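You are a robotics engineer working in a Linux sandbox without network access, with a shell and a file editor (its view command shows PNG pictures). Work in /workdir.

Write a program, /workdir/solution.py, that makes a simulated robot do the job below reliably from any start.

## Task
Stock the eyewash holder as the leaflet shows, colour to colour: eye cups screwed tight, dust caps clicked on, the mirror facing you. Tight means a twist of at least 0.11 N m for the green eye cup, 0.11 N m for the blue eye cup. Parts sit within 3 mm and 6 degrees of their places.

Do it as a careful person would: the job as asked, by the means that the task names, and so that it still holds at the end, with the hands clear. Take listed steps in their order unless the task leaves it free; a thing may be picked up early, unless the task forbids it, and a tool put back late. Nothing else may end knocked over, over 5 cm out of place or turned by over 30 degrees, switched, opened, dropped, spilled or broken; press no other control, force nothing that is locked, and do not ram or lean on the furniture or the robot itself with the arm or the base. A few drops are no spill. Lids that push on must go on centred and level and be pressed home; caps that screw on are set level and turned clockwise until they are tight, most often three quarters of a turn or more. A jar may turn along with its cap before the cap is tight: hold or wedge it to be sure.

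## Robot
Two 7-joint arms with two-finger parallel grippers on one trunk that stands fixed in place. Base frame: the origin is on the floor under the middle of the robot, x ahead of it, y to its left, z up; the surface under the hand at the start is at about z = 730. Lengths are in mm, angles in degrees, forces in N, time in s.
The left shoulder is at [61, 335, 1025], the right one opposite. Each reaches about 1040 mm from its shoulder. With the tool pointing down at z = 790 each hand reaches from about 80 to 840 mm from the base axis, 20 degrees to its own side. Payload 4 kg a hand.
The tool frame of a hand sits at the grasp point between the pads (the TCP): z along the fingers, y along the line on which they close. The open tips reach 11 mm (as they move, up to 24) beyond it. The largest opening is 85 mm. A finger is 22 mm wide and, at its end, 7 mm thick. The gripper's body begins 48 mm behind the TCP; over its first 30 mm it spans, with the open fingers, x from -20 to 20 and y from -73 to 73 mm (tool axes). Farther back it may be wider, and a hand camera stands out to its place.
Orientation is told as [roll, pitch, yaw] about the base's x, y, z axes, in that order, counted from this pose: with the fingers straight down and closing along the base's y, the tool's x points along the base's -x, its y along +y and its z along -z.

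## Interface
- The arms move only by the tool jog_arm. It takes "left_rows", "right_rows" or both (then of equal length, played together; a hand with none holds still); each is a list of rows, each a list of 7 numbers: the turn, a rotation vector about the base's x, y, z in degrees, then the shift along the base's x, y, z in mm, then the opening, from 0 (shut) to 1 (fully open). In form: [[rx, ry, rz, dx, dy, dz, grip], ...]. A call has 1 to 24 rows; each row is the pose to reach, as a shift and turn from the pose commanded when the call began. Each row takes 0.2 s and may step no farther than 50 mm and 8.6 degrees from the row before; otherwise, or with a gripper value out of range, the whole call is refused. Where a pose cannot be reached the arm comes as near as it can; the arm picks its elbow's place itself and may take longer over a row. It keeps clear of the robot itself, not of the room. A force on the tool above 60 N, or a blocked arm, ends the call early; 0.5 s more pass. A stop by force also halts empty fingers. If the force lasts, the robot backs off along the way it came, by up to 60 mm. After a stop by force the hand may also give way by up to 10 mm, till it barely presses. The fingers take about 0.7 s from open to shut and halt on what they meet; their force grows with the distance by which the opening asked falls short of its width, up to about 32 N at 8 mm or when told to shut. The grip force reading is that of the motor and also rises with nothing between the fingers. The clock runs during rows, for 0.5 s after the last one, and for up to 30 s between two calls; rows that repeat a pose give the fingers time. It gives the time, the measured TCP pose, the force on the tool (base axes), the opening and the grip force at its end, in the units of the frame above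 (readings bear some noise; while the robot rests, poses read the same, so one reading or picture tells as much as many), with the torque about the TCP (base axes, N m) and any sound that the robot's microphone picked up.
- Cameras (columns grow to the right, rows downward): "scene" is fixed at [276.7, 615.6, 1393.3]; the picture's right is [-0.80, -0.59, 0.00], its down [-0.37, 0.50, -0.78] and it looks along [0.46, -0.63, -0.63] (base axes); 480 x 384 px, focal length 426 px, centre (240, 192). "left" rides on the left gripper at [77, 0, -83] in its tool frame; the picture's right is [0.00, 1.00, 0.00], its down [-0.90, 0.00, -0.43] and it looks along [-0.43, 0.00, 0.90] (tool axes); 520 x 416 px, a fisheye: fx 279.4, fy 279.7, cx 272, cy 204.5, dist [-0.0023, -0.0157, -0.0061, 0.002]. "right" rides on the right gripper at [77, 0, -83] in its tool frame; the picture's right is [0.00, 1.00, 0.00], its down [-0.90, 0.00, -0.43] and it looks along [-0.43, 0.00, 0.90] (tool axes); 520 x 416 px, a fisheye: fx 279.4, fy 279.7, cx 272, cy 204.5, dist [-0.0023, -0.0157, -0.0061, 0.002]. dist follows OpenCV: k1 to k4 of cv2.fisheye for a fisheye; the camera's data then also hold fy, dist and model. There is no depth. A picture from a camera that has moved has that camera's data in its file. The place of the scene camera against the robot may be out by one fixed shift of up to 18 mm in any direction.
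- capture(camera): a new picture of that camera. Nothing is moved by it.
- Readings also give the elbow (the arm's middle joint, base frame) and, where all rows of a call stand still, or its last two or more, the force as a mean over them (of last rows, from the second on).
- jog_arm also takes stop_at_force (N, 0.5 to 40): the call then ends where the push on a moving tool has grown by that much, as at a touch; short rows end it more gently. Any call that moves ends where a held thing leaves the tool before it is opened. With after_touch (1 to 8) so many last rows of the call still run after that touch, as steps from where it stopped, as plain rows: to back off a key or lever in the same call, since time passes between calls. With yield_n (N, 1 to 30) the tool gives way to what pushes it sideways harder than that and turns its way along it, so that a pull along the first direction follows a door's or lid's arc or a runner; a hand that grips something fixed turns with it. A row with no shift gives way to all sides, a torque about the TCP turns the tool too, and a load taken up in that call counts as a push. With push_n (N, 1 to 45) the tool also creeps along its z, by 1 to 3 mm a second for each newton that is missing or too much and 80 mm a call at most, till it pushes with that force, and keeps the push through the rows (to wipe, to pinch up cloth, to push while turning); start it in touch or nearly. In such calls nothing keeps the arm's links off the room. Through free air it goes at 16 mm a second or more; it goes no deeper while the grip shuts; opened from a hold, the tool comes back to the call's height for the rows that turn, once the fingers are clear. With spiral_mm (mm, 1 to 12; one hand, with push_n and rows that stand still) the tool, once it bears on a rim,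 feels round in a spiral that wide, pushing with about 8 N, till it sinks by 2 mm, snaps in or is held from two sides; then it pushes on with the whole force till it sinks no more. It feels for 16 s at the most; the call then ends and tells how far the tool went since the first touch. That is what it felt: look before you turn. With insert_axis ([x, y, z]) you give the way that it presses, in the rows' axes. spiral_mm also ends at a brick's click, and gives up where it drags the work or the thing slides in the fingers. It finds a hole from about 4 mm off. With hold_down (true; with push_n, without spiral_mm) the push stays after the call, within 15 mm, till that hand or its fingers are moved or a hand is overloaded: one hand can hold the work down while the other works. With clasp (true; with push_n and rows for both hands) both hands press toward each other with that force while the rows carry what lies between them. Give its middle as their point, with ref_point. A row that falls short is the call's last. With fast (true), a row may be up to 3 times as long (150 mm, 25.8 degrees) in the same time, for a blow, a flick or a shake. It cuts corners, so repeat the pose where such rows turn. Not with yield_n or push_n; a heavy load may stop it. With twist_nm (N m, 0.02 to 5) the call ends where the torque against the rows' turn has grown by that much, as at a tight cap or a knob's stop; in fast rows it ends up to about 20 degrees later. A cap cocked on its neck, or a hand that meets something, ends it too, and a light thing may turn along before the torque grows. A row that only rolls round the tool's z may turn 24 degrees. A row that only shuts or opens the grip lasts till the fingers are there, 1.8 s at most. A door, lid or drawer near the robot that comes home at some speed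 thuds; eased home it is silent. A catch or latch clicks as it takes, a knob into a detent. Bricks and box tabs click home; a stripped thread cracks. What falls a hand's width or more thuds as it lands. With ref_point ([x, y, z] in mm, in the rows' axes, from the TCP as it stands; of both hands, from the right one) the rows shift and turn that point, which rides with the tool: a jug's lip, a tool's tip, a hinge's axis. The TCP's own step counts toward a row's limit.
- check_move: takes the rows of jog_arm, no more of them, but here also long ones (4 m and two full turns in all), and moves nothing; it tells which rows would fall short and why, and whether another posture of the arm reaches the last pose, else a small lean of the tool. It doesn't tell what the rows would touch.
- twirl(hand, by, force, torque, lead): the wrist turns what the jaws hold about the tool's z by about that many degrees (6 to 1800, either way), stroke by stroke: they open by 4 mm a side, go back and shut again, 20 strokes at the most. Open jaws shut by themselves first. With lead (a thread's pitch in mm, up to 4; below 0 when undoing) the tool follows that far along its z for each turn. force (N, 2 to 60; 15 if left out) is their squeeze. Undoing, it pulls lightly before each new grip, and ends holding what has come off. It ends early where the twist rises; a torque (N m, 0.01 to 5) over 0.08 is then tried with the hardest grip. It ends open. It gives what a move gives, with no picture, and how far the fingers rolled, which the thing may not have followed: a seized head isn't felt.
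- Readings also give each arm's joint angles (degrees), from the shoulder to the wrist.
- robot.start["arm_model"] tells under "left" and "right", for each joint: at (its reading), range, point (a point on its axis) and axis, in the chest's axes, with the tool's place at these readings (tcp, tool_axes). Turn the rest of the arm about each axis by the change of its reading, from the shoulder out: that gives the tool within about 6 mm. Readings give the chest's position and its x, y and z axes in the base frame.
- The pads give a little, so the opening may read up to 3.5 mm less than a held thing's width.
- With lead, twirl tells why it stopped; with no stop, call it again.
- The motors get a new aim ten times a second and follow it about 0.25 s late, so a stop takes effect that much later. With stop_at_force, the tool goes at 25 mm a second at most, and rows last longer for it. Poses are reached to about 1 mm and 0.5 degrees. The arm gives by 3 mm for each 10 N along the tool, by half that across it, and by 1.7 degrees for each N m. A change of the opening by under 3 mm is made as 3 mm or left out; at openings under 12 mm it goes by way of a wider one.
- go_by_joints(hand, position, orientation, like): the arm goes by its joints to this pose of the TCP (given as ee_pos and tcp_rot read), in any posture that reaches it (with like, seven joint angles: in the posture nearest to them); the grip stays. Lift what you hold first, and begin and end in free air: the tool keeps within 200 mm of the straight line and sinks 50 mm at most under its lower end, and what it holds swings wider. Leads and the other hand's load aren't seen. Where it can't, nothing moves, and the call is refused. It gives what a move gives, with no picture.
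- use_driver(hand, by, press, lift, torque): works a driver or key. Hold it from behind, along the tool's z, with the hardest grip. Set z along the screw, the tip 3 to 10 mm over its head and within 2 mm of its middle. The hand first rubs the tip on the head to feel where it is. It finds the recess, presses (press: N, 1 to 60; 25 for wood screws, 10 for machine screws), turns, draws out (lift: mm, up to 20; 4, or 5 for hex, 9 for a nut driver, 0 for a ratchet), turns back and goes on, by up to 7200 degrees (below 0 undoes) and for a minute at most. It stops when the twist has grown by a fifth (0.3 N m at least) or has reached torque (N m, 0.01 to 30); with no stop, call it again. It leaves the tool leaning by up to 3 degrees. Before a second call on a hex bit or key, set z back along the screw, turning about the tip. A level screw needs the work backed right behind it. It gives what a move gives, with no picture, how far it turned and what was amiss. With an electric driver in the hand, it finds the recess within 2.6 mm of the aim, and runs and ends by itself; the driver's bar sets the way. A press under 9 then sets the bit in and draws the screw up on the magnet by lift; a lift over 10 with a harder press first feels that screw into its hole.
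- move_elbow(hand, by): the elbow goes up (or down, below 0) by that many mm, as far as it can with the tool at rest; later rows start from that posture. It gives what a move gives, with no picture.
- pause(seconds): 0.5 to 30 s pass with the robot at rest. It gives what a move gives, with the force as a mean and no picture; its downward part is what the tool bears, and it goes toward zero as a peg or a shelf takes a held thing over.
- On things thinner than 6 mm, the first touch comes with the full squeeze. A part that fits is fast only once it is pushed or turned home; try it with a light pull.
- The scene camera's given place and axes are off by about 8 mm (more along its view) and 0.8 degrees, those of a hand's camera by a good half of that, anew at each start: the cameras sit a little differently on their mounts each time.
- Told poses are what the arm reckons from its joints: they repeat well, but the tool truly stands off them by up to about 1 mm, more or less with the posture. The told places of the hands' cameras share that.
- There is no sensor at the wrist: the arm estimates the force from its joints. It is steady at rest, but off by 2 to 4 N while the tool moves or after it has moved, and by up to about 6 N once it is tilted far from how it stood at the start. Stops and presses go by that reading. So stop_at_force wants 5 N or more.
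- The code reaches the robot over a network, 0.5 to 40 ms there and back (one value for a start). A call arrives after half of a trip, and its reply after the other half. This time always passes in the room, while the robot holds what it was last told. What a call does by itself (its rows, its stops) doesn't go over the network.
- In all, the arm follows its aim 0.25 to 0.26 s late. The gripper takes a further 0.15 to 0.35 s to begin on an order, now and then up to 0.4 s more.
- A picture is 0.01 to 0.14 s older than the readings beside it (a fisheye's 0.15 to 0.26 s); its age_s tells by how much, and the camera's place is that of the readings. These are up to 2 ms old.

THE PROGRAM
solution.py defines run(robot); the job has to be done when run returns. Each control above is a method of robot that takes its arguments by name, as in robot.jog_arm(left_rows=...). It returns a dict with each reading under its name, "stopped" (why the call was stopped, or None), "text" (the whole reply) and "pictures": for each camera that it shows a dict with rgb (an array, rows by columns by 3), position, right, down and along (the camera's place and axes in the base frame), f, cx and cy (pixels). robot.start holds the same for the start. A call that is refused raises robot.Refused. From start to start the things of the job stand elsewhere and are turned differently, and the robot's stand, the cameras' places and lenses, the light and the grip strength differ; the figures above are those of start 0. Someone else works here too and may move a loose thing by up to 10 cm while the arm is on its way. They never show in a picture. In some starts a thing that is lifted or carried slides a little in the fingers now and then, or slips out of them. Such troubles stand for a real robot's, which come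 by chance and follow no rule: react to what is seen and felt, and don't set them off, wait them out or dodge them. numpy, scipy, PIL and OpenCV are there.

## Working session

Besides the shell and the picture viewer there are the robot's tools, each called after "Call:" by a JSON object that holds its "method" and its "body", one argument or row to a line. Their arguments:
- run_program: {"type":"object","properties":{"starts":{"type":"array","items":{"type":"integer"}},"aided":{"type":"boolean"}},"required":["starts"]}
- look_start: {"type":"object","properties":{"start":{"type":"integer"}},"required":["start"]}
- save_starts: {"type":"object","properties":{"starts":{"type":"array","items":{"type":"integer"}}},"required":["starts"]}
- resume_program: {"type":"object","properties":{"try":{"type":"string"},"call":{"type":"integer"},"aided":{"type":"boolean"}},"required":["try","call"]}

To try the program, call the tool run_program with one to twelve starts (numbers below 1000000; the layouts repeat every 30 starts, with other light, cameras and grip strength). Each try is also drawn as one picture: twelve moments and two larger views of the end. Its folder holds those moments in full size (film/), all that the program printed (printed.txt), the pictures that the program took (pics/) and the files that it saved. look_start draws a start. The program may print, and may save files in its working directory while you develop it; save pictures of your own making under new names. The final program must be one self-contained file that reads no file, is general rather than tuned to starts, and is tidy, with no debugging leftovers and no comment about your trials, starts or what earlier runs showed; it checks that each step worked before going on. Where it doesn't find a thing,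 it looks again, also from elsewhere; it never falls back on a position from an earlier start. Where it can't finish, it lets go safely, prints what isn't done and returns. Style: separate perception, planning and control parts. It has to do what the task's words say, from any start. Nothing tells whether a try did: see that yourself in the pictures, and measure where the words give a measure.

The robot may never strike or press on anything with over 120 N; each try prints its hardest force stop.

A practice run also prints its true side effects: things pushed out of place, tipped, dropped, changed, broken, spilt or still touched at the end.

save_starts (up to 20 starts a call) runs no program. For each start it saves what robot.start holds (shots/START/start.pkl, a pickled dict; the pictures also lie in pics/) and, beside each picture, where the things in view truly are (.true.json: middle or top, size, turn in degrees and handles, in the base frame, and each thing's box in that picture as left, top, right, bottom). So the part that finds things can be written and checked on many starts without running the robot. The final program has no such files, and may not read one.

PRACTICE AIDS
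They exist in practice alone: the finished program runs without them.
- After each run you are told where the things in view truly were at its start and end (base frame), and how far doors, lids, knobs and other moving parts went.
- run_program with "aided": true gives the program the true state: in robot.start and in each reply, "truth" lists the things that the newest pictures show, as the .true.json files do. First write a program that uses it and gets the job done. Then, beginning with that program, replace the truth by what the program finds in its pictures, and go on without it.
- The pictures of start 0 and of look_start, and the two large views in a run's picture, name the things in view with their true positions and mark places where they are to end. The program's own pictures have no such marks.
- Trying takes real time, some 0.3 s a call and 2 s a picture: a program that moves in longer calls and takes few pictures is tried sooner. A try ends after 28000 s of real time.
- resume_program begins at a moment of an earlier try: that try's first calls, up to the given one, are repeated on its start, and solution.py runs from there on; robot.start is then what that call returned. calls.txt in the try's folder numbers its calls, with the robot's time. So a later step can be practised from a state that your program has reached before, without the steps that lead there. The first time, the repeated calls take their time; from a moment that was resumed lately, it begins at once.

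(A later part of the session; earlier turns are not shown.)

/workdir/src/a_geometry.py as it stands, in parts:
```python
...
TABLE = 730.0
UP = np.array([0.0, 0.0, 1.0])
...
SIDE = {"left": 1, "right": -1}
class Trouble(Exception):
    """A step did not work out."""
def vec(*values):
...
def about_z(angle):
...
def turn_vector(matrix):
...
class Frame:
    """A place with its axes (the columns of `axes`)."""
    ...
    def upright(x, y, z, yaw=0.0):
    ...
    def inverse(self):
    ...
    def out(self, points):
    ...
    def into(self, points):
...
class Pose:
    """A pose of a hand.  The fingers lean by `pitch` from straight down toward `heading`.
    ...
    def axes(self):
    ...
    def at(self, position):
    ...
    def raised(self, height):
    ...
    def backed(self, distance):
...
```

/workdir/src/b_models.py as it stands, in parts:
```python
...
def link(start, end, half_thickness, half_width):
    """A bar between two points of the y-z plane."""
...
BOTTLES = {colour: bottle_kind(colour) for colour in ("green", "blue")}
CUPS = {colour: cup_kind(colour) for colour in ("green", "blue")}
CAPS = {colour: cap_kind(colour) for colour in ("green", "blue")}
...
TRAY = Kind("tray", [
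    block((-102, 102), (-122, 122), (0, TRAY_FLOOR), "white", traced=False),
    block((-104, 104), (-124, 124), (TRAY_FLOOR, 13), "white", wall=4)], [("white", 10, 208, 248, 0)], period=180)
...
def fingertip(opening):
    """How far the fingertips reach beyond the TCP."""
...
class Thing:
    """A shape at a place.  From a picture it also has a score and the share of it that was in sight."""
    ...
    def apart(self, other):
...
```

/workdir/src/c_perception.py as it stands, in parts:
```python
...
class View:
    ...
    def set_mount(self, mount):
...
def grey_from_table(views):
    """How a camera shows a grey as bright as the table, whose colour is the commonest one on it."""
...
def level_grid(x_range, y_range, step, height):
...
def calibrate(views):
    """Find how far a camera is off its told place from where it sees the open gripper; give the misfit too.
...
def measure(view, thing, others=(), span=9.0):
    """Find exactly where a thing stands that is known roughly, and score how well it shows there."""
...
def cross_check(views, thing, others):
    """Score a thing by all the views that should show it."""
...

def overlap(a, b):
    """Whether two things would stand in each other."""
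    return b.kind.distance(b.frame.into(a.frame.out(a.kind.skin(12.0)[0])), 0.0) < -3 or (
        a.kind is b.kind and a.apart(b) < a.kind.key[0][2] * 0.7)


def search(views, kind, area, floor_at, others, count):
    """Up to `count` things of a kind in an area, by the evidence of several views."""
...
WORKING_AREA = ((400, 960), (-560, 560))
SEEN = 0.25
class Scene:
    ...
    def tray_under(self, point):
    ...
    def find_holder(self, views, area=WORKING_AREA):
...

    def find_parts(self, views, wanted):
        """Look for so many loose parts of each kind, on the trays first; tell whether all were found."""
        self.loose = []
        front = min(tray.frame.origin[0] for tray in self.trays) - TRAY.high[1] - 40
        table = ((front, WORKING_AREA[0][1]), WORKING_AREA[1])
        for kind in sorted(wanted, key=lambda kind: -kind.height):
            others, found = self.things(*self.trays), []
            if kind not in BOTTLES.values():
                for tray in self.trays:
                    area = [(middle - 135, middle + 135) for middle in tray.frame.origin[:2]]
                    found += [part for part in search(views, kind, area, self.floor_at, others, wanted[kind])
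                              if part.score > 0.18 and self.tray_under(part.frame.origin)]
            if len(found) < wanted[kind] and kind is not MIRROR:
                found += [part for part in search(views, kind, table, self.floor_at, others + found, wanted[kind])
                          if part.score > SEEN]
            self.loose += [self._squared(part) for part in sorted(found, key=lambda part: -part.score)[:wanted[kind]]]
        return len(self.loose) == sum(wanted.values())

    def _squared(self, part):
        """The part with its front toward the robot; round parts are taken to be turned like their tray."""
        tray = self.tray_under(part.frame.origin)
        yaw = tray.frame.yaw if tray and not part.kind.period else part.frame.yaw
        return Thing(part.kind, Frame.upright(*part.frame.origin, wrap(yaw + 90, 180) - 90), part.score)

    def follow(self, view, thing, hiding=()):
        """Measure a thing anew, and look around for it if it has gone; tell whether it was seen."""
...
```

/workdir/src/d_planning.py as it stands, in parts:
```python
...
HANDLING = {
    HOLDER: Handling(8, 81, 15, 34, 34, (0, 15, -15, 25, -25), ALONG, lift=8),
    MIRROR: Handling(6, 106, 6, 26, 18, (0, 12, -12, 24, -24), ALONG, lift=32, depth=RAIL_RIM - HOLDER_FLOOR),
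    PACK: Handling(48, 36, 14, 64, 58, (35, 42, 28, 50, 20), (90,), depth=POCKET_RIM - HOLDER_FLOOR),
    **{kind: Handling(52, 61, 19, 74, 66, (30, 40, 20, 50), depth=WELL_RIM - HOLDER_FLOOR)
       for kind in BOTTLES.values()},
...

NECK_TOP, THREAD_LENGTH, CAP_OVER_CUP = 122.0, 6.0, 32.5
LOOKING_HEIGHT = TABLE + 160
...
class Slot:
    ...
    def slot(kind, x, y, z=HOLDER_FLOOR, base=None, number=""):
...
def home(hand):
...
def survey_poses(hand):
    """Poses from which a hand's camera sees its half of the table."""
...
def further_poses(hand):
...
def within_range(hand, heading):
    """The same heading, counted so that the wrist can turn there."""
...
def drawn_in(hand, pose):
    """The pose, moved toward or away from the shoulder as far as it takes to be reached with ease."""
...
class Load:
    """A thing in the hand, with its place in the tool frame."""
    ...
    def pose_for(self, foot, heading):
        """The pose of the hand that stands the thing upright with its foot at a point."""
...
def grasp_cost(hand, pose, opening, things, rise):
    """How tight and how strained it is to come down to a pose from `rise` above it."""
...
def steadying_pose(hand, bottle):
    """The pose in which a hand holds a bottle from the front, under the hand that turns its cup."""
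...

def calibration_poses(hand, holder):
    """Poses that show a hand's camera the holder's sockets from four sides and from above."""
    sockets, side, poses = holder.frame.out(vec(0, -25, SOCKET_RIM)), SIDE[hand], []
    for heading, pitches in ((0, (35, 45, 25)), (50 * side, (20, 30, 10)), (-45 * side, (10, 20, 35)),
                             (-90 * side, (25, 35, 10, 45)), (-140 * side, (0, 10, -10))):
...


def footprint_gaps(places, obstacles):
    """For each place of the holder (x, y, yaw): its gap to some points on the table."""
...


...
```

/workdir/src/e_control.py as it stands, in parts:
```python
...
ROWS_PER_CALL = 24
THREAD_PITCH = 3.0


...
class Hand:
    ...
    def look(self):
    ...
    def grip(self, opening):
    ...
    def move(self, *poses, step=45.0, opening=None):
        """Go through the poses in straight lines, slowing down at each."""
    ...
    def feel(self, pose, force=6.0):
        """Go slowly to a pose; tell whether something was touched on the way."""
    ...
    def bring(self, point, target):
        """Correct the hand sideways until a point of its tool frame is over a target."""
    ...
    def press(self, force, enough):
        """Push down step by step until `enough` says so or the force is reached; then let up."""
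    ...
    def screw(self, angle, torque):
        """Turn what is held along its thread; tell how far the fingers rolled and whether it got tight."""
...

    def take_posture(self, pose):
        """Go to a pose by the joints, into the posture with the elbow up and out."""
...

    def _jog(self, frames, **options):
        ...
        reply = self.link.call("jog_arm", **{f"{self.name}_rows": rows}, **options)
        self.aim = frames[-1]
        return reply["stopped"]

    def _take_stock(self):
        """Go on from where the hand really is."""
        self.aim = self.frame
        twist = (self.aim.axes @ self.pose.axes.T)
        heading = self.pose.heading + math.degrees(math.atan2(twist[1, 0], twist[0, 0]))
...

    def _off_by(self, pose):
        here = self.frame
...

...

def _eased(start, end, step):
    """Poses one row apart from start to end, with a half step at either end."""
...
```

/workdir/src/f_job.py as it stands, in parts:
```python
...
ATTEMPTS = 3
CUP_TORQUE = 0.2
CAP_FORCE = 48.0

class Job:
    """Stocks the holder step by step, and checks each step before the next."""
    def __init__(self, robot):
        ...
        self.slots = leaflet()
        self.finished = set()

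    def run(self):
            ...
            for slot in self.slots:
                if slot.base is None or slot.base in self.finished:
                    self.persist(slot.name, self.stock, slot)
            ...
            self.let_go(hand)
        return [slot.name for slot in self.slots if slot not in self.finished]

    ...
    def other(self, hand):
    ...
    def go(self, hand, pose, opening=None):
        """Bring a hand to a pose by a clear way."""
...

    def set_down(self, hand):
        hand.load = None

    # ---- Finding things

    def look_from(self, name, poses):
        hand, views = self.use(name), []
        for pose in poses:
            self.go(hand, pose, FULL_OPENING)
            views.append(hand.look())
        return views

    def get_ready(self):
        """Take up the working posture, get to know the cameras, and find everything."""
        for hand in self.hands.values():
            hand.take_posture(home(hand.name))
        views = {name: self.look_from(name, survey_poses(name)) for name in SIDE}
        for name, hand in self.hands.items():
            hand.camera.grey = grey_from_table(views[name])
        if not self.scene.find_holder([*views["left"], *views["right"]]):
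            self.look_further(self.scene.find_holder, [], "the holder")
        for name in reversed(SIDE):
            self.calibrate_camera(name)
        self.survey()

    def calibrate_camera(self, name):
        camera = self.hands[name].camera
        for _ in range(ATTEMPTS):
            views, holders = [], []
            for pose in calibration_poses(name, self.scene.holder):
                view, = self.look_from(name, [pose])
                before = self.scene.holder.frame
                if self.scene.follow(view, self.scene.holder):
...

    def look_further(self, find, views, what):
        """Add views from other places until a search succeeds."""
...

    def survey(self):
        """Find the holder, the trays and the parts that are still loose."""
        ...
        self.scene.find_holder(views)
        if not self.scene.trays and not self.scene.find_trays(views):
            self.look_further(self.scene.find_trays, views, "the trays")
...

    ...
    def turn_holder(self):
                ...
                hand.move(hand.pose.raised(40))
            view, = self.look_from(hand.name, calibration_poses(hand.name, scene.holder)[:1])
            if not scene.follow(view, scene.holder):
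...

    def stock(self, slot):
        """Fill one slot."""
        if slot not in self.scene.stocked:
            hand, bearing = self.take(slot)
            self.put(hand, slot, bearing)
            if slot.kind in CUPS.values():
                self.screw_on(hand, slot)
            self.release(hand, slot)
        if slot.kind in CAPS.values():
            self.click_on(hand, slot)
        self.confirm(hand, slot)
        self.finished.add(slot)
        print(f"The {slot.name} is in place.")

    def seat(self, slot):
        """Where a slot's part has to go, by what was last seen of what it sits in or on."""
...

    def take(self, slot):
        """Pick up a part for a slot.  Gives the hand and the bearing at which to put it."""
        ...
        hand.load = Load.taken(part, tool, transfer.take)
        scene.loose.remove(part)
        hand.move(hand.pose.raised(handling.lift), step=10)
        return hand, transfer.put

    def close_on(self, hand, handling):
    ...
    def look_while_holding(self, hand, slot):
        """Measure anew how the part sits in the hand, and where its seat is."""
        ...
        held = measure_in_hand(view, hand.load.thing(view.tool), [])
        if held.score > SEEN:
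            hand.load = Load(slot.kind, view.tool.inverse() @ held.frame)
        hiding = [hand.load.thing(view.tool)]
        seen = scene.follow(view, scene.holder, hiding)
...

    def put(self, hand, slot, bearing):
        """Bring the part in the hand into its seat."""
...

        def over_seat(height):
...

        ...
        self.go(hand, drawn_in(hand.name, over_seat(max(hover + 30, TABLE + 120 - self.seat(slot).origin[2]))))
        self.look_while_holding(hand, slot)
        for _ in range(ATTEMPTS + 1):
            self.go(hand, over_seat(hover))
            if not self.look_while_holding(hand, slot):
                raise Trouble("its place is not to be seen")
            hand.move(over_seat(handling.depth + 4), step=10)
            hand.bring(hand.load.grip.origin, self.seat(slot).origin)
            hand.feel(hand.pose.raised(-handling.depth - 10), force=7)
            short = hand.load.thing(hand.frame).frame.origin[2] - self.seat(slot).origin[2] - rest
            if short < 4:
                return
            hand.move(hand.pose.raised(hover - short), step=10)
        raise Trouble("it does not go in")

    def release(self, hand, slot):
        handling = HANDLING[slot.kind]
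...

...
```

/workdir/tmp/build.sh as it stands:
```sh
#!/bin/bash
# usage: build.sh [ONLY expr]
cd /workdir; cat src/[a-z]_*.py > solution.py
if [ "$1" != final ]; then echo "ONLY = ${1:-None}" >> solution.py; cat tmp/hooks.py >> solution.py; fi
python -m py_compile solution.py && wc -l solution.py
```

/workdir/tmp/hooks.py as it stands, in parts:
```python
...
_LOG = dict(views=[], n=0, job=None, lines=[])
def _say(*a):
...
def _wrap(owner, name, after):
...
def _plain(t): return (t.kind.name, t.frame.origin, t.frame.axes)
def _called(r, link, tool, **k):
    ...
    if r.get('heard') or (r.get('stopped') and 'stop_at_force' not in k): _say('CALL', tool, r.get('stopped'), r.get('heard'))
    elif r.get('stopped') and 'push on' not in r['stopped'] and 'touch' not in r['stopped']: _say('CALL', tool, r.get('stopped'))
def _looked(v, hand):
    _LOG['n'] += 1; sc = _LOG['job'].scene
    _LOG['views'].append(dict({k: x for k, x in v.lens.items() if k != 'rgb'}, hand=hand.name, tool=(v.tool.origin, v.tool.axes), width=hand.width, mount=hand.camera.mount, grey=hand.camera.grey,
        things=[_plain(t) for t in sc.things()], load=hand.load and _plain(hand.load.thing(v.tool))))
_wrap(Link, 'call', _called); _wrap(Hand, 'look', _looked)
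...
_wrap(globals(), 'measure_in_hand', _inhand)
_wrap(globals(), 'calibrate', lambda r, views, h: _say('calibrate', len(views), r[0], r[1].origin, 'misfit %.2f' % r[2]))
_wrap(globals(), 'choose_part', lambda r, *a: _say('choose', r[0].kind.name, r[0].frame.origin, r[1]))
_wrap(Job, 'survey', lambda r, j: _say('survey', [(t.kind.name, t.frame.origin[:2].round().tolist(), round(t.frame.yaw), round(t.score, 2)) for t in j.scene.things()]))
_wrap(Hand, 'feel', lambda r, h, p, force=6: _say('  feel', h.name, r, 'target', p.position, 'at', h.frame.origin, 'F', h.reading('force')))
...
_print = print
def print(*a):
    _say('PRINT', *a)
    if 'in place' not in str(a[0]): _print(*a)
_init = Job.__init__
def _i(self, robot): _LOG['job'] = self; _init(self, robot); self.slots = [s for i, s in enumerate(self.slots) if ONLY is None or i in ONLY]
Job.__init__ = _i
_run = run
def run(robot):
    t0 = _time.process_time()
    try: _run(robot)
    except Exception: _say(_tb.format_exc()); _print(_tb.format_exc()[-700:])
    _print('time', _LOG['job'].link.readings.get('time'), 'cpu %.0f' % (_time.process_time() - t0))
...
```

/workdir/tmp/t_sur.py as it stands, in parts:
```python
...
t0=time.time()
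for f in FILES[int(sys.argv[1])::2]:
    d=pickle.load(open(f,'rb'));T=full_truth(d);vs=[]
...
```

```bash
cd /workdir && python - <<'EOF'
def sub(p,pairs):
    s=open(p).read()
    for a,b in pairs:
        if isinstance(a,tuple):
            i=s.index(a[0]);j=s.index(a[1],i) if a[1] else len(s);s=s[:i]+b+s[j:]
        else:
            assert s.count(a)==1,(p,a,s.count(a));s=s.replace(a,b)
    open(p,'w').write(s)
open('tmp/sub.py','w').write('''def sub(p,pairs):
    p='/workdir/src/'+p if '/' not in p else p
    s=open(p).read()
    for a,b in pairs:
        if isinstance(a,tuple):
            i=s.index(a[0]);j=s.index(a[1],i) if a[1] else len(s);s=s[:i]+b+s[j:]
        else:
            assert s.count(a)==1,(p,a,s.count(a));s=s.replace(a,b)
    open(p,'w').write(s)
''')
sub('src/e_control.py',[
('''        self.aim = frames[-1]
        return reply["stopped"]
''','''        self.aim = frames[-1]
        if reply["stopped"] and "left the tool" in reply["stopped"]:
            self.load = None
            self._take_stock()
            raise Trouble("it slipped out of the fingers")
        return reply["stopped"]
'''),
(('    def _off_by','def _eased'),'''    def _is_at(self, pose, distance, angle):
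        here = self.frame
        return (np.linalg.norm(here.origin - pose.position) < distance
                and np.linalg.norm(turn_vector(here.axes @ pose.axes.T)) < angle)

    def _arrive(self, pose):
        """Take out a small error that is left at the end of a move; a large one is trouble."""
        if not self._is_at(pose, 1.6, 0.5) and self._is_at(pose, 12, 4):
            self.aim = self.frame
            self._jog([pose.frame] * 2)
        if not self._is_at(pose, 4, 2):
            self._take_stock()
            raise Trouble(f"the {self.name} arm fell short")


'''),
])
sub('src/d_planning.py',[
(('def calibration_poses','def footprint_gaps'),'''def viewing_pose(hand, holder):
    """A pose from which a hand's camera looks into the holder from the front."""
    return drawn_in(hand, Pose(holder.frame.out(vec(0, -70, 225)), 0, 35))


def free_spot(hand, load, start, trays, things):
    """A pose near the present one that stands the load on a bare part of the table."""
    front = min(tray.frame.origin[0] for tray in trays) - TRAY.high[1] + 40
    spots = level_grid((front, 850), (-450, 451), 15.0, TABLE).reshape(-1, 3)
    gaps = np.min([(np.abs(thing.frame.into(spots) - thing.kind.middle) - thing.kind.high + thing.kind.middle)
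                   [:, :2].max(1) for thing in things], 0)
    costs = np.linalg.norm(spots - start.position, axis=1) / 8 - np.minimum(gaps, 75)
    for i in np.argsort(costs):
        pose = load.pose_for(spots[i], within_range(hand, start.heading))
        if gaps[i] > load.kind.high[0] + 10 and grasp_cost(hand, pose, HANDLING[load.kind].opening, things, 50) < 7:
            return pose
    raise Trouble("there is no room to put it down")


'''),
])
sub('src/c_perception.py',[
(('    def find_parts','    def _squared'),'''    def find_parts(self, views, wanted):
        """Look for so many loose parts of each kind, on the trays first; tell whether all were found."""
        self.loose = [part for part in self.loose
                      if cross_check(views, replace(part, score=0.5), self.things(part, *self.trays)).score > SEEN]
        front = min(tray.frame.origin[0] for tray in self.trays) - TRAY.high[1] - 40
        table = ((front, WORKING_AREA[0][1]), WORKING_AREA[1])
        for kind in sorted(wanted, key=lambda kind: -kind.height):
            missing = wanted[kind] - sum(part.kind is kind for part in self.loose)
            others, found = self.things(*self.trays), []
            if missing > 0 and kind not in BOTTLES.values():
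                for tray in self.trays:
                    area = [(middle - 135, middle + 135) for middle in tray.frame.origin[:2]]
                    found += [part for part in search(views, kind, area, self.floor_at, others, missing)
                              if part.score > 0.18 and self.tray_under(part.frame.origin)]
            if len(found) < missing:
                found += [part for part in search(views, kind, table, self.floor_at, others + found, missing + 1)
                          if part.score > SEEN and has_its_band(views, part, others)]
            self.loose += [self._squared(part) for part in sorted(found, key=lambda part: -part.score)[:missing]]
        return not wanted - Counter(part.kind for part in self.loose)

'''),
('''def overlap(a, b):''','''def has_its_band(views, thing, others):
    """Bottles differ only in their bands: whether no other bottle suits the pictures better."""
    if thing.kind not in BOTTLES.values():
        return True
    return thing.kind is max(BOTTLES.values(), key=lambda k: cross_check(views, replace(thing, kind=k), others).score)


def overlap(a, b):'''),
])
sub('src/f_job.py',[
('CAP_FORCE = 48.0','CAP_FORCE = 51.0'),
(('    def set_down','    # ---- Finding'),'''    def set_down(self, hand):
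        """Stand the part in a hand on a bare part of the table."""
        load, things = hand.load, self.scene.things()
        pose = free_spot(hand.name, load, hand.pose, self.scene.trays, things)
        self.go(hand, pose.raised(25))
        hand.feel(pose.raised(-15))
        frame = load.thing(hand.frame).frame
        self.scene.loose.append(Thing(load.kind, Frame.upright(*frame.origin[:2], TABLE, frame.yaw)))
        self.release(hand)

'''),
(('    def get_ready','    def look_further'),'''    def get_ready(self):
        """Take up the working posture, get to know the cameras, and find everything."""
        for hand in self.hands.values():
            hand.take_posture(home(hand.name))
        self.survey([view for name in SIDE for view in self.calibrate_camera(name)])

    def calibrate_camera(self, name):
        """Calibrate a hand's camera on views of the table, and give these views."""
        camera, views = self.hands[name].camera, []
        for poses in (survey_poses(name), further_poses(name)):
            views += self.look_from(name, poses)
            camera.grey = grey_from_table(views)
            camera.mount, misfit = calibrate(views)
            if misfit < 0.3:
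                for view in views:
                    view.set_mount(camera.mount)
                return views
        raise Trouble(f"the {name} camera could not be calibrated")

'''),
(('    def survey(self)','        if not self.scene.trays'),'''    def survey(self, views=None):
        """Find the holder, the trays and the parts that are still loose."""
        views = views or [view for name in SIDE for view in self.look_from(name, survey_poses(name))]
        if not self.scene.find_holder(views):
            self.look_further(self.scene.find_holder, views, "the holder")
'''),
('calibration_poses(hand.name, scene.holder)[:1])','[viewing_pose(hand.name, scene.holder)])'),
(('    def stock(self','    def seat('),'''    def stock(self, slot):
        """Fill one slot."""
        hand, bearing = self.take(slot)
        heard = len(self.link.sounds)
        self.put(hand, slot, bearing)
        if slot.kind in CUPS.values():
            self.screw_on(hand, slot)
        held = hand.pose, hand.load
        self.release(hand)
        if slot.kind in CAPS.values():
            self.click_on(hand, slot, heard, *held)
        self.confirm(hand, slot)
        print(f"The {slot.name} is in place.")

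'''),
('''        scene.loose.remove(part)
''','''        scene.loose.remove(part)
        hand.look()
'''),
('''        if held.score > SEEN:
            hand.load = Load(slot.kind, view.tool.inverse() @ held.frame)
''',''),
('''        self.look_while_holding(hand, slot)
        for _ in range(ATTEMPTS + 1):
            self.go(hand, over_seat(hover))
            if not self.look_while_holding(hand, slot):
                raise Trouble("its place is not to be seen")
            hand.move(over_seat(handling.depth + 4), step=10)
            hand.bring(hand.load.grip.origin, self.seat(slot).origin)
            hand.feel(hand.pose.raised(-handling.depth - 10), force=7)
            short = hand.load.thing(hand.frame).frame.origin[2] - self.seat(slot).origin[2] - rest
            if short < 4:
                return
            hand.move(hand.pose.raised(hover - short), step=10)
''','''        seen = self.look_while_holding(hand, slot)
        for offset in (0, 1.3, -1.3):
            self.go(hand, over_seat(hover))
            if not (self.look_while_holding(hand, slot) or seen):
                raise Trouble("its place is not to be seen")
            hand.move(over_seat(handling.depth + 8), step=10)
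            hand.bring(hand.load.grip.origin, self.seat(slot).origin + about_z(hand.pose.heading)[:, 0] * offset)
            hand.feel(hand.pose.raised(-handling.depth - 14), force=7)
            short = hand.load.thing(hand.frame).frame.origin[2] - self.seat(slot).origin[2] - rest
            if short < 4:
                return
            hand.move(hand.pose.raised(hover - short), step=10)
'''),
(('    def release(self','def run(robot)'),'''    def release(self, hand):
        kind, hand.load = hand.load.kind, None
        hand.grip(HANDLING[kind].release)
        hand.move(hand.pose.raised(kind.height - HANDLING[kind].tips + 25), step=15)

    def screw_on(self, hand, slot):
        """Turn the cup that rests on its bottle until it is tight, while the other hand holds the bottle.

        A cup that stops early, turns on and on or comes off at a light pull is taken off again.
        """
        helper = self.other(hand)
        hold = steadying_pose(helper.name, self.scene.stocked[slot.base])
        self.go(helper, hold.backed(75), 70)
        helper.move(hold, step=15)
        try:
            helper.grip(0)
            rolled, tight = hand.screw(1.6 * THREAD_TURN, CUP_TORQUE)
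            if tight and rolled > 0.8 * THREAD_TURN and hand.tug():
                return
            hand.screw(-rolled - 90, 2 * CUP_TORQUE)
            hand.grip(0)
            hand.feel(hand.pose.raised(25))
            raise Trouble("it does not screw tight")
        finally:
            helper.grip(70)
            helper.move(hold.backed(75), step=15)

    def click_on(self, hand, slot, heard, holding, load):
        """Press the cap home with the shut fingertips.  A cap that does not click is taken off again."""
        def clicked():
            return any("snap" in sound or "click" in sound for sound in self.link.sounds[heard:])

        above = hand.pose.at(self.seat(slot).out(UP * (slot.kind.height + fingertip(0) + 8)))
        hand.move(above.raised(6), opening=0)
        hand.grip(0)
        hand.feel(above.raised(-14))
        hand.press(CAP_FORCE, clicked)
        hand.move(above.raised(20))
        if not clicked():
            hand.grip(HANDLING[slot.kind].opening)
            hand.feel(holding)
            self.close_on(hand, HANDLING[slot.kind])
            hand.load = load
            hand.move(holding.raised(25), step=10)
            raise Trouble("it does not click")

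    def confirm(self, hand, slot):
        """See that the part is in its seat."""
        scene, view = self.scene, hand.look()
        thing = scene.stocked[slot] = Thing(slot.kind, self.seat(slot))
        scene.follow(view, scene.holder)
        seen = measure(view, thing, scene.things(thing, *scene.trays), span=3)
        if seen.merit > SEEN and seen.apart(thing) < 3:
            thing.frame = seen.frame


'''),
('''        self.finished = set()
''',''),
('slot.base in self.finished','slot.base in self.scene.stocked'),
('if slot not in self.finished]','if slot not in self.scene.stocked]'),
])
sub('src/d_planning.py',[('NECK_TOP, THREAD_LENGTH, CAP_OVER_CUP = 122.0, 6.0, 32.5','NECK_TOP, CAP_OVER_CUP = 122.0, 32.5\nTHREAD_TURN, THREAD_PITCH, THREAD_LENGTH = 720.0, 3.0, 6.0')])
sub('src/e_control.py',[('THREAD_PITCH = 3.0\n',''),
('    def take_posture','''    def tug(self):
        """Pull lightly at what is between the fingers; tell whether it holds fast."""
        self.grip(0)
        start = self.pose
        fast = self.feel(start.raised(12))
        self.feel(start)
        return fast

    def take_posture''')])
sub('/workdir/tmp/hooks.py',[
("_wrap(globals(), 'calibrate', lambda r, views, h: _say('calibrate', len(views), r[0], r[1].origin, 'misfit %.2f' % r[2]))","_wrap(globals(), 'calibrate', lambda r, views: _say('calibrate', len(views), r[0], 'misfit %.2f' % r[1]))"),
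("_wrap(Job, 'survey', lambda r, j:","_wrap(Job, 'survey', lambda r, j, *a:"),
("""load=hand.load and _plain(hand.load.thing(v.tool))))""","""load=hand.load and _plain(hand.load.thing(v.tool)), truth=_LOG.get('truth')))
    if hand.load and _LOG.get('truth'):
        th = hand.load.thing(v.tool); t = min(_LOG['truth'], key=lambda t: np.linalg.norm(vec(*t['centre']) - th.middle))
        d = (vec(*t['centre']) - th.middle); _say('  TRUE', t['name'], 'off(tool)', d @ v.tool.axes, 'dz %.1f' % d[2], 'tilt', t['tilt'], 'w', hand.width)"""),
("def _i(self, robot): _LOG['job'] = self;","""class _Robot:
    def __init__(self, r): self._r = r
    def __getattr__(self, k): return getattr(self._r, k)
    def capture(self, **k):
        r = self._r.capture(**k); _LOG['truth'] = r.get('truth'); return r
def _confirm(self, hand, slot):
    _c(self, hand, slot); v = _LOG['last']; t = self.scene.stocked[slot]; m = measure(v, t, self.scene.things(t, *self.scene.trays), span=3)
    _say('  confirm score %.2f sight %.2f' % (m.score, m.in_sight), (m.frame.origin - self.seat(slot).origin)[:2])
_c = Job.confirm; Job.confirm = _confirm
def _i(self, robot): robot = _Robot(robot); _LOG['job'] = self;"""),
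("    _LOG['n'] += 1; sc = _LOG['job'].scene","    _LOG['n'] += 1; sc = _LOG['job'].scene; _LOG['last'] = v"),
("""    if 'in place' not in str(a[0]): _print(*a)""","""    if 'in place' not in str(a[0]):
        _print(*a); _LOG['troubles'] = _LOG.get('troubles', 0) + 1
        if _LOG['troubles'] > 6: raise RuntimeError('too many troubles')"""),
("_print(_tb.format_exc()[-700:])","_print(_tb.format_exc()[-200:])"),
("elif r.get('stopped') and 'push on' not in r['stopped'] and 'touch' not in r['stopped']","elif r.get('stopped') and 'as much as was asked' not in r['stopped']"),
])
EOF
sed -i 's/^for f in FILES\[/for f in FILES[/' tmp/t_sur.py; cat tmp/t_sur.py; tmp/build.sh
```

```text
from t_det import *
t0=time.time()
for f in FILES[int(sys.argv[1])::2]:
    d=pickle.load(open(f,'rb'));T=full_truth(d);vs=[]
    for h in 'lr':
        if (f,h) not in M: continue
        cam=Camera(M[f,h]);v=[mkview(d[h+'_'+k],cam) for k in('s0','s1','s2')];cam.grey=grey_from_table(v);vs+=v
    if len(vs)<6: continue
    t1=time.time();S=Scene();ok=[S.find_holder(vs),S.find_trays(vs),S.find_parts(vs,Counter(s.kind for s in leaflet()))]
    E=[(r,min([r.apart(t) for t in T if t.kind is r.kind],default=999)) for r in S.things()]
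    print(f[-20:-9],ok,'%.1fs'%(time.time()-t1),'min %.2f'%min(r.score for r,e in E),[(r.kind.name,round(r.score,2),round(e)) for r,e in E if e>7 or r.score<.3],len(S.loose))
1876 solution.py
```

```bash
cd /workdir && export OMP_NUM_THREADS=1; (python tmp/t_sur.py 0 > tmp/p0.txt 2>&1 &  python tmp/t_sur.py 1 > tmp/p1.txt 2>&1; wait); cat tmp/p0.txt tmp/p1.txt | cut -c1-250
```

```text
/018_start0 [True, True, True] 8.5s min 0.43 [('mirror', 0.7, 8)] 17
/018_start7 [True, True, True] 9.3s min 0.34 [] 17
019_start10 [True, True, True] 8.5s min 0.39 [] 17
019_start12 [True, True, True] 8.7s min 0.38 [] 17
/019_start2 [True, True, True] 9.4s min 0.34 [] 17
019_start21 [True, True, False] 8.7s min 0.39 [('mirror', 0.71, 7)] 16
/019_start3 [True, True, True] 8.9s min 0.43 [] 17
/019_start6 [True, True, True] 9.4s min 0.45 [] 17
018_start28 [True, True, True] 8.3s min 0.39 [] 17
/019_start1 [True, True, True] 8.5s min 0.39 [] 17
019_start11 [True, True, True] 8.4s min 0.20 [('pink pod', 0.2, 11)] 17
019_start16 [True, True, True] 8.7s min 0.37 [] 17
019_start20 [True, True, True] 9.2s min 0.34 [('yellow pod', 0.34, 8)] 17
019_start25 [True, True, True] 9.1s min 0.46 [] 17
/019_start4 [True, True, True] 9.4s min 0.44 [] 17
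```

Call:
{"method": "run_program", "body": {
  "starts": [0,1,2,4,5,16,21,28],
  "aided": true
}}

```text
start 0: the program ran to its end; ended at 947 s after 516 calls; force stops 0; side effects: eye pink pod2 is still touched; picture: runs/021_start0/film.png
truly, at the start (base frame, mm): eyewash holder middle [633.0, -18.0, 786.0], turned 106.0 degrees; green eyewash bottle middle [834.0, 162.0, 795.0], turned 68.0 degrees; pink pod middle [569.0, 313.0, 775.0], turned -89.0 degrees; pink pod middle [568.0, 363.0, 775.0], turned -89.0 degrees; pink pod middle [619.0, 314.0, 775.0], turned -89.0 degrees; pink pod middle [618.0, 364.0, 775.0], turned -89.0 degrees; eye pad pack middle [676.0, 343.0, 765.0], turned -89.0 degrees; blue eyewash bottle middle [838.0, -145.0, 795.0], turned -111.0 degrees; yellow pod middle [582.0, -332.0, 775.0], turned -102.0 degrees; yellow pod middle [571.0, -381.0, 775.0], turned -102.0 degrees; yellow pod middle [630.0, -343.0, 775.0], turned -102.0 degrees; yellow pod middle [620.0, -392.0, 775.0], turned -102.0 degrees; eye pad pack middle [681.0, -383.0, 765.0], turned -102.0 degrees; mirror middle [732.0, 350.0, 793.0], turned -89.0 degrees; green eye cup middle [652.0, 245.0, 755.0], turned -89.0 degrees; green dust cap middle [578.0, 247.0, 743.0], turned -89.0 degrees
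truly, at the end (base frame, mm): eyewash holder middle [581.0, -10.0, 786.0], turned -91.0 degrees; green eyewash bottle middle [599.0, 101.0, 803.0], turned 82.0 degrees; pink pod middle [535.0, 44.0, 779.0], turned -91.0 degrees; pink pod middle [567.0, 363.0, 775.0], turned -89.0 degrees; pink pod middle [569.0, 71.0, 972.0], turned -90.0 degrees; pink pod middle [617.0, 364.0, 775.0], turned -89.0 degrees; eye pad pack middle [676.0, 343.0, 765.0], turned -89.0 degrees; blue eyewash bottle middle [596.0, -123.0, 803.0], turned -127.0 degrees; yellow pod middle [574.0, -64.0, 779.0], turned -90.0 degrees; yellow pod middle [576.0, 44.0, 779.0], turned -91.0 degrees; yellow pod middle [575.0, 8.0, 779.0], turned -91.0 degrees; yellow pod middle [575.0, -28.0, 779.0], turned -91.0 degrees; eye pad pack middle [681.0, -383.0, 765.0], turned -102.0 degrees; mirror middle [625.0, -10.0, 797.0], turned -91.0 degrees; green eye cup middle [599.0, 101.0, 875.0], turned -90.0 degrees; green dust cap middle [599.0, 101.0, 896.0], turned -45.0 degrees
blue eye cup: it does not screw tight.
Clearing the right hand: the right arm fell short.
pink pod 2: the left arm fell short.
Clearing the left hand: the left arm fell short.
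Cannot go on: go_by_joints was refused: it found no way there; nothing moved.
Clearing the left hand: the left arm fell short.
; return r
  File "solution.py", line 1327, in call
    raise Trouble(f"{tool} was refused: {refusal}") from refusal
<run_path>.Trouble: go_by_joints was refused: it found no way there; nothing moved

time 947.1 cpu 42

start 1: the program ran to its end; ended at 1010 s after 706 calls; force stops 0; side effects: eye pad2 broken; picture: runs/021_start1/film.png
truly, at the start (base frame, mm): eyewash holder middle [594.0, 20.0, 786.0], turned 41.0 degrees; green eyewash bottle middle [654.0, 308.0, 799.0], turned -88.0 degrees; pink pod middle [498.0, 365.0, 775.0], turned -88.0 degrees; pink pod middle [496.0, 415.0, 775.0], turned -88.0 degrees; pink pod middle [548.0, 367.0, 775.0], turned -88.0 degrees; pink pod middle [546.0, 417.0, 775.0], turned -88.0 degrees; eye pad pack middle [604.0, 397.0, 765.0], turned -88.0 degrees; blue eyewash bottle middle [786.0, -222.0, 795.0], turned 108.0 degrees; yellow pod middle [441.0, -279.0, 775.0], turned -100.0 degrees; yellow pod middle [432.0, -328.0, 775.0], turned -100.0 degrees; yellow pod middle [490.0, -288.0, 775.0], turned -100.0 degrees; yellow pod middle [481.0, -337.0, 775.0], turned -100.0 degrees; eye pad pack middle [542.0, -325.0, 765.0], turned -100.0 degrees; mirror middle [661.0, 404.0, 793.0], turned -88.0 degrees; green eye cup middle [582.0, 298.0, 755.0], turned -88.0 degrees; green dust cap middle [508.0, 299.0, 743.0], turned -88.0 degrees
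truly, at the end (base frame, mm): eyewash holder middle [582.0, 19.0, 786.0], turned -90.0 degrees; green eyewash bottle middle [598.0, 130.0, 803.0], turned -105.0 degrees; pink pod middle [536.0, 73.0, 779.0], turned -90.0 degrees; pink pod middle [535.0, 1.0, 779.0], turned -91.0 degrees; pink pod middle [536.0, -35.0, 779.0], turned -89.0 degrees; pink pod middle [535.0, 37.0, 779.0], turned -90.0 degrees; eye pad pack middle [535.0, 131.0, 769.0], turned -90.0 degrees; blue eyewash bottle middle [598.0, -93.0, 803.0], turned 108.0 degrees; yellow pod middle [576.0, -35.0, 779.0], turned -90.0 degrees; yellow pod middle [576.0, 1.0, 779.0], turned -90.0 degrees; yellow pod middle [575.0, 73.0, 779.0], turned -87.0 degrees; yellow pod middle [576.0, 37.0, 779.0], turned -89.0 degrees; eye pad pack middle [536.0, -92.0, 769.0], turned -90.0 degrees; mirror middle [626.0, 19.0, 797.0], turned -90.0 degrees; green eye cup middle [598.0, 130.0, 875.0], turned -90.0 degrees; green dust cap middle [598.0, 130.0, 896.0], turned -45.0 degrees
pink pod 2: the left arm fell short.
The holder is stocked.
time 1009.7 cpu 51

start 2: the program ran to its end; ended at 996 s after 683 calls; force stops 0; side effects: none; picture: runs/021_start2/film.png
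truly, at the start (base frame, mm): eyewash holder middle [716.0, 44.0, 786.0], turned 19.0 degrees; green eyewash bottle middle [852.0, 371.0, 795.0], turned -26.0 degrees; pink pod middle [547.0, 308.0, 775.0], turned -92.0 degrees; pink pod middle [549.0, 358.0, 775.0], turned -92.0 degrees; pink pod middle [597.0, 306.0, 775.0], turned -92.0 degrees; pink pod middle [599.0, 356.0, 775.0], turned -92.0 degrees; eye pad pack middle [656.0, 332.0, 765.0], turned -92.0 degrees; blue eyewash bottle middle [806.0, -139.0, 795.0], turned -15.0 degrees; yellow pod middle [529.0, -254.0, 775.0], turned -95.0 degrees; yellow pod middle [525.0, -304.0, 775.0], turned -95.0 degrees; yellow pod middle [579.0, -258.0, 775.0], turned -95.0 degrees; yellow pod middle [575.0, -308.0, 775.0], turned -95.0 degrees; eye pad pack middle [634.0, -291.0, 765.0], turned -95.0 degrees; mirror middle [713.0, 335.0, 793.0], turned -92.0 degrees; green eye cup middle [627.0, 235.0, 755.0], turned -92.0 degrees; green dust cap middle [553.0, 242.0, 743.0], turned -92.0 degrees
truly, at the end (base frame, mm): eyewash holder middle [603.0, 22.0, 786.0], turned -90.0 degrees; green eyewash bottle middle [618.0, 135.0, 803.0], turned -10.0 degrees; pink pod middle [557.0, 76.0, 779.0], turned -89.0 degrees; pink pod middle [556.0, 40.0, 779.0], turned -91.0 degrees; pink pod middle [557.0, -31.0, 779.0], turned -90.0 degrees; pink pod middle [556.0, 4.0, 779.0], turned -89.0 degrees; eye pad pack middle [556.0, 135.0, 769.0], turned -90.0 degrees; blue eyewash bottle middle [619.0, -89.0, 803.0], turned -44.0 degrees; yellow pod middle [597.0, 76.0, 779.0], turned -89.0 degrees; yellow pod middle [597.0, 40.0, 779.0], turned -90.0 degrees; yellow pod middle [597.0, -32.0, 779.0], turned -90.0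 degrees; yellow pod middle [597.0, 5.0, 779.0], turned -90.0 degrees; eye pad pack middle [558.0, -90.0, 769.0], turned -90.0 degrees; mirror middle [647.0, 23.0, 797.0], turned -90.0 degrees; green eye cup middle [618.0, 135.0, 875.0], turned -73.0 degrees; green dust cap middle [618.0, 135.0, 896.0], turned -150.0 degrees
blue bottle: its place is not to be seen.
eye pad pack 2: its place is not to be seen.
The holder is stocked.
time 995.7 cpu 53

start 4: the program ran to its end; ended at 666 s after 426 calls; force stops 0; side effects: eye pink pod0 is still touched; picture: runs/021_start4/film.png
truly, at the start (base frame, mm): eyewash holder middle [672.0, -47.0, 786.0], turned -15.0 degrees; green eyewash bottle middle [831.0, 181.0, 795.0], turned 132.0 degrees; pink pod middle [595.0, 283.0, 775.0], turned -82.0 degrees; pink pod middle [588.0, 332.0, 775.0], turned -82.0 degrees; pink pod middle [644.0, 290.0, 775.0], turned -82.0 degrees; pink pod middle [637.0, 339.0, 775.0], turned -82.0 degrees; eye pad pack middle [698.0, 325.0, 765.0], turned -82.0 degrees; blue eyewash bottle middle [729.0, -253.0, 799.0], turned 113.0 degrees; yellow pod middle [547.0, -309.0, 775.0], turned -98.0 degrees; yellow pod middle [540.0, -359.0, 775.0], turned -98.0 degrees; yellow pod middle [597.0, -316.0, 775.0], turned -98.0 degrees; yellow pod middle [589.0, -366.0, 775.0], turned -98.0 degrees; eye pad pack middle [650.0, -353.0, 765.0], turned -98.0 degrees; mirror middle [756.0, 338.0, 793.0], turned -82.0 degrees; green eye cup middle [685.0, 225.0, 755.0], turned -82.0 degrees; green dust cap middle [612.0, 219.0, 743.0], turned -82.0 degrees
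truly, at the end (base frame, mm): eyewash holder middle [583.0, -15.0, 786.0], turned -90.0 degrees; green eyewash bottle middle [598.0, 96.0, 803.0], turned 148.0 degrees; pink pod middle [558.0, 55.0, 970.0], turned -90.0 degrees; pink pod middle [588.0, 332.0, 775.0], turned -82.0 degrees; pink pod middle [644.0, 290.0, 775.0], turned -82.0 degrees; pink pod middle [637.0, 339.0, 775.0], turned -82.0 degrees; eye pad pack middle [698.0, 325.0, 765.0], turned -82.0 degrees; blue eyewash bottle middle [600.0, -127.0, 803.0], turned 121.0 degrees; yellow pod middle [576.0, -69.0, 779.0], turned -90.0 degrees; yellow pod middle [576.0, -33.0, 779.0], turned -90.0 degrees; yellow pod middle [577.0, 3.0, 779.0], turned -90.0 degrees; yellow pod middle [576.0, 39.0, 779.0], turned -90.0 degrees; eye pad pack middle [650.0, -353.0, 765.0], turned -98.0 degrees; mirror middle [627.0, -15.0, 797.0], turned -90.0 degrees; green eye cup middle [598.0, 96.0, 875.0], turned -71.0 degrees; green dust cap middle [598.0, 96.0, 896.0], turned -47.0 degrees
pink pod 1: the left arm fell short.
Clearing the left hand: the left arm fell short.
Cannot go on: go_by_joints was refused: it found no way there; nothing moved.
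Clearing the left hand: the left arm fell short.
; return r
  File "solution.py", line 1327, in call
    raise Trouble(f"{tool} was refused: {refusal}") from refusal
<run_path>.Trouble: go_by_joints was refused: it found no way there; nothing moved

time 666.0 cpu 34

start 5: the program ran to its end; ended at 739 s after 483 calls; force stops 0; side effects: eye pink pod2 is still touched; picture: runs/021_start5/film.png
truly, at the start (base frame, mm): eyewash holder middle [606.0, -18.0, 786.0], turned 161.0 degrees; green eyewash bottle middle [724.0, 146.0, 795.0], turned -9.0 degrees; pink pod middle [518.0, 322.0, 775.0], turned -90.0 degrees; pink pod middle [518.0, 372.0, 775.0], turned -90.0 degrees; pink pod middle [568.0, 322.0, 775.0], turned -90.0 degrees; pink pod middle [568.0, 372.0, 775.0], turned -90.0 degrees; eye pad pack middle [626.0, 351.0, 765.0], turned -90.0 degrees; blue eyewash bottle middle [747.0, -219.0, 795.0], turned 77.0 degrees; yellow pod middle [464.0, -306.0, 775.0], turned -90.0 degrees; yellow pod middle [464.0, -356.0, 775.0], turned -90.0 degrees; yellow pod middle [514.0, -306.0, 775.0], turned -90.0 degrees; yellow pod middle [514.0, -356.0, 775.0], turned -90.0 degrees; eye pad pack middle [572.0, -334.0, 765.0], turned -90.0 degrees; mirror middle [682.0, 356.0, 793.0], turned -90.0 degrees; green eye cup middle [600.0, 253.0, 755.0], turned -90.0 degrees; green dust cap middle [526.0, 256.0, 743.0], turned -90.0 degrees
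truly, at the end (base frame, mm): eyewash holder middle [581.0, 4.0, 786.0], turned -90.0 degrees; green eyewash bottle middle [597.0, 116.0, 803.0], turned -9.0 degrees; pink pod middle [535.0, 58.0, 779.0], turned -89.0 degrees; pink pod middle [518.0, 372.0, 775.0], turned -90.0 degrees; pink pod middle [560.0, 62.0, 969.0], turned -91.0 degrees; pink pod middle [568.0, 372.0, 775.0], turned -90.0 degrees; eye pad pack middle [626.0, 351.0, 765.0], turned -90.0 degrees; blue eyewash bottle middle [597.0, -108.0, 803.0], turned 32.0 degrees; yellow pod middle [575.0, -50.0, 779.0], turned -90.0 degrees; yellow pod middle [575.0, -14.0, 779.0], turned -90.0 degrees; yellow pod middle [575.0, 58.0, 779.0], turned -88.0 degrees; yellow pod middle [575.0, 22.0, 779.0], turned -91.0 degrees; eye pad pack middle [572.0, -334.0, 765.0], turned -90.0 degrees; mirror middle [625.0, 4.0, 797.0], turned -90.0 degrees; green eye cup middle [597.0, 116.0, 875.0], turned -42.0 degrees; green dust cap middle [597.0, 116.0, 896.0], turned -44.0 degrees
green eye cup: the fingers closed on 0 mm instead of 36.
pink pod 2: the left arm fell short.
Clearing the left hand: the left arm fell short.
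Cannot go on: go_by_joints was refused: it found no way there; nothing moved.
Clearing the left hand: the left arm fell short.
; return r
  File "solution.py", line 1327, in call
    raise Trouble(f"{tool} was refused: {refusal}") from refusal
<run_path>.Trouble: go_by_joints was refused: it found no way there; nothing moved

time 739.2 cpu 38

start 16: the program ran to its end; ended at 1067 s after 721 calls; force stops 0; side effects: none; picture: runs/021_start16/film.png
truly, at the start (base frame, mm): eyewash holder middle [650.0, -22.0, 786.0], turned -50.0 degrees; green eyewash bottle middle [833.0, 236.0, 795.0], turned 109.0 degrees; pink pod middle [603.0, 315.0, 775.0], turned -90.0 degrees; pink pod middle [602.0, 365.0, 775.0], turned -90.0 degrees; pink pod middle [653.0, 315.0, 775.0], turned -90.0 degrees; pink pod middle [652.0, 365.0, 775.0], turned -90.0 degrees; eye pad pack middle [710.0, 343.0, 765.0], turned -90.0 degrees; blue eyewash bottle middle [884.0, -324.0, 795.0], turned -65.0 degrees; yellow pod middle [564.0, -320.0, 775.0], turned -90.0 degrees; yellow pod middle [564.0, -370.0, 775.0], turned -90.0 degrees; yellow pod middle [614.0, -320.0, 775.0], turned -90.0 degrees; yellow pod middle [614.0, -370.0, 775.0], turned -90.0 degrees; eye pad pack middle [672.0, -349.0, 765.0], turned -90.0 degrees; mirror middle [770.0, 349.0, 793.0], turned -90.0 degrees; green eye cup middle [685.0, 245.0, 755.0], turned -90.0 degrees; green dust cap middle [611.0, 249.0, 743.0], turned -90.0 degrees
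truly, at the end (base frame, mm): eyewash holder middle [583.0, 0.0, 786.0], turned -90.0 degrees; green eyewash bottle middle [599.0, 111.0, 803.0], turned 124.0 degrees; pink pod middle [537.0, 54.0, 779.0], turned -90.0 degrees; pink pod middle [537.0, -19.0, 779.0], turned -90.0 degrees; pink pod middle [537.0, -55.0, 779.0], turned -89.0 degrees; pink pod middle [537.0, 18.0, 779.0], turned -90.0 degrees; eye pad pack middle [537.0, 111.0, 769.0], turned -90.0 degrees; blue eyewash bottle middle [600.0, -112.0, 803.0], turned -81.0 degrees; yellow pod middle [578.0, -55.0, 779.0], turned -90.0 degrees; yellow pod middle [577.0, 54.0, 779.0], turned -89.0 degrees; yellow pod middle [577.0, 17.0, 779.0], turned -90.0 degrees; yellow pod middle [577.0, -18.0, 779.0], turned -90.0 degrees; eye pad pack middle [539.0, -112.0, 769.0], turned -90.0 degrees; mirror middle [627.0, -1.0, 797.0], turned -90.0 degrees; green eye cup middle [599.0, 111.0, 875.0], turned -90.0 degrees; green dust cap middle [599.0, 111.0, 896.0], turned -152.0 degrees
yellow pod 1: its place is not to be seen.
yellow pod 1: its place is not to be seen.
eye pad pack 1: its place is not to be seen.
The holder is stocked.
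time 1067.0 cpu 57

start 21: the program ran to its end; ended at 894 s after 600 calls; force stops 0; side effects: eye pink pod0 is still touched; picture: runs/021_start21/film.png
truly, at the start (base frame, mm): eyewash holder middle [650.0, 33.0, 786.0], turned -4.0 degrees; green eyewash bottle middle [779.0, 192.0, 795.0], turned -103.0 degrees; pink pod middle [597.0, 373.0, 775.0], turned -96.0 degrees; pink pod middle [602.0, 423.0, 775.0], turned -96.0 degrees; pink pod middle [647.0, 368.0, 775.0], turned -96.0 degrees; pink pod middle [652.0, 418.0, 775.0], turned -96.0 degrees; eye pad pack middle [707.0, 390.0, 765.0], turned -96.0 degrees; blue eyewash bottle middle [894.0, -179.0, 795.0], turned -142.0 degrees; yellow pod middle [545.0, -320.0, 775.0], turned -77.0 degrees; yellow pod middle [557.0, -368.0, 775.0], turned -77.0 degrees; yellow pod middle [594.0, -308.0, 775.0], turned -77.0 degrees; yellow pod middle [605.0, -357.0, 775.0], turned -77.0 degrees; eye pad pack middle [657.0, -322.0, 765.0], turned -77.0 degrees; mirror middle [764.0, 389.0, 793.0], turned -96.0 degrees; green eye cup middle [671.0, 295.0, 755.0], turned -96.0 degrees; green dust cap middle [598.0, 307.0, 743.0], turned -96.0 degrees
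truly, at the end (base frame, mm): eyewash holder middle [581.0, 18.0, 786.0], turned -90.0 degrees; green eyewash bottle middle [598.0, 129.0, 803.0], turned -104.0 degrees; pink pod middle [550.0, 140.0, 975.0], turned -92.0 degrees; pink pod middle [602.0, 423.0, 775.0], turned -96.0 degrees; pink pod middle [646.0, 368.0, 775.0], turned -96.0 degrees; pink pod middle [651.0, 418.0, 775.0], turned -96.0 degrees; eye pad pack middle [707.0, 390.0, 765.0], turned -96.0 degrees; blue eyewash bottle middle [597.0, -94.0, 803.0], turned -171.0 degrees; yellow pod middle [575.0, 36.0, 779.0], turned -90.0 degrees; yellow pod middle [575.0, -36.0, 779.0], turned -90.0 degrees; yellow pod middle [576.0, 0.0, 779.0], turned -90.0 degrees; yellow pod middle [605.0, -357.0, 775.0], turned -77.0 degrees; eye pad pack middle [657.0, -322.0, 765.0], turned -77.0 degrees; mirror middle [626.0, 18.0, 797.0], turned -90.0 degrees; green eye cup middle [598.0, 129.0, 875.0], turned -89.0 degrees; green dust cap middle [598.0, 129.0, 896.0], turned -45.0 degrees
blue bottle: its place is not to be seen.
yellow pod 1: its place is not to be seen.
yellow pod 1: the left arm fell short.
yellow pod 1: the left arm fell short.
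pink pod 1: the left arm fell short.
Clearing the left hand: the left arm fell short.
Cannot go on: go_by_joints was refused: it found no way there; nothing moved.
tion.py", line 1857, in print
    if _LOG['troubles'] > 6: raise RuntimeError('too many troubles')
                             ^^^^^^^^^^^^^^^^^^^^^^^^^^^^^^^^^^^^^^^
RuntimeError: too many troubles

time 894.2 cpu 55

start 28: the program ran to its end; ended at 971 s after 716 calls; force stops 0; side effects: eye pad0 broken; picture: runs/021_start28/film.png
truly, at the start (base frame, mm): eyewash holder middle [735.0, -130.0, 786.0], turned 144.0 degrees; green eyewash bottle middle [934.0, 180.0, 795.0], turned 101.0 degrees; pink pod middle [542.0, 174.0, 775.0], turned -97.0 degrees; pink pod middle [548.0, 224.0, 775.0], turned -97.0 degrees; pink pod middle [592.0, 168.0, 775.0], turned -97.0 degrees; pink pod middle [598.0, 218.0, 775.0], turned -97.0 degrees; eye pad pack middle [653.0, 189.0, 765.0], turned -97.0 degrees; blue eyewash bottle middle [859.0, -423.0, 795.0], turned -12.0 degrees; yellow pod middle [544.0, -456.0, 775.0], turned -89.0 degrees; yellow pod middle [545.0, -506.0, 775.0], turned -89.0 degrees; yellow pod middle [594.0, -454.0, 775.0], turned -89.0 degrees; yellow pod middle [595.0, -504.0, 775.0], turned -89.0 degrees; eye pad pack middle [653.0, -481.0, 765.0], turned -89.0 degrees; mirror middle [709.0, 187.0, 793.0], turned -97.0 degrees; green eye cup middle [615.0, 95.0, 755.0], turned -97.0 degrees; green dust cap middle [542.0, 108.0, 743.0], turned -97.0 degrees
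truly, at the end (base frame, mm): eyewash holder middle [582.0, -131.0, 786.0], turned -90.0 degrees; green eyewash bottle middle [598.0, -18.0, 803.0], turned 103.0 degrees; pink pod middle [535.0, -77.0, 779.0], turned -89.0 degrees; pink pod middle [535.0, -149.0, 779.0], turned -90.0 degrees; pink pod middle [536.0, -185.0, 779.0], turned -90.0 degrees; pink pod middle [536.0, -113.0, 779.0], turned -90.0 degrees; eye pad pack middle [656.0, 199.0, 765.0], turned -96.0 degrees; blue eyewash bottle middle [728.0, -239.0, 795.0], turned -42.0 degrees; yellow pod middle [576.0, -185.0, 779.0], turned -87.0 degrees; yellow pod middle [575.0, -77.0, 779.0], turned -90.0 degrees; yellow pod middle [576.0, -113.0, 779.0], turned -89.0 degrees; yellow pod middle [575.0, -149.0, 779.0], turned -75.0 degrees; eye pad pack middle [653.0, -481.0, 765.0], turned -89.0 degrees; mirror middle [625.0, -130.0, 797.0], turned -90.0 degrees; green eye cup middle [598.0, -18.0, 875.0], turned -89.0 degrees; green dust cap middle [598.0, -18.0, 896.0], turned -42.0 degrees
blue bottle: its place is not to be seen.
blue bottle: its place is not to be seen.
blue bottle: its place is not to be seen.
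eye pad pack 1: the fingers closed on 42 mm instead of 48.
eye pad pack 1: the fingers closed on 42 mm instead of 48.
eye pad pack 1: the fingers closed on 41 mm instead of 48.
eye pad pack 2: the fingers closed on 41 mm instead of 48.
tion.py", line 1857, in print
    if _LOG['troubles'] > 6: raise RuntimeError('too many troubles')
                             ^^^^^^^^^^^^^^^^^^^^^^^^^^^^^^^^^^^^^^^
RuntimeError: too many troubles

time 970.5 cpu 52
```

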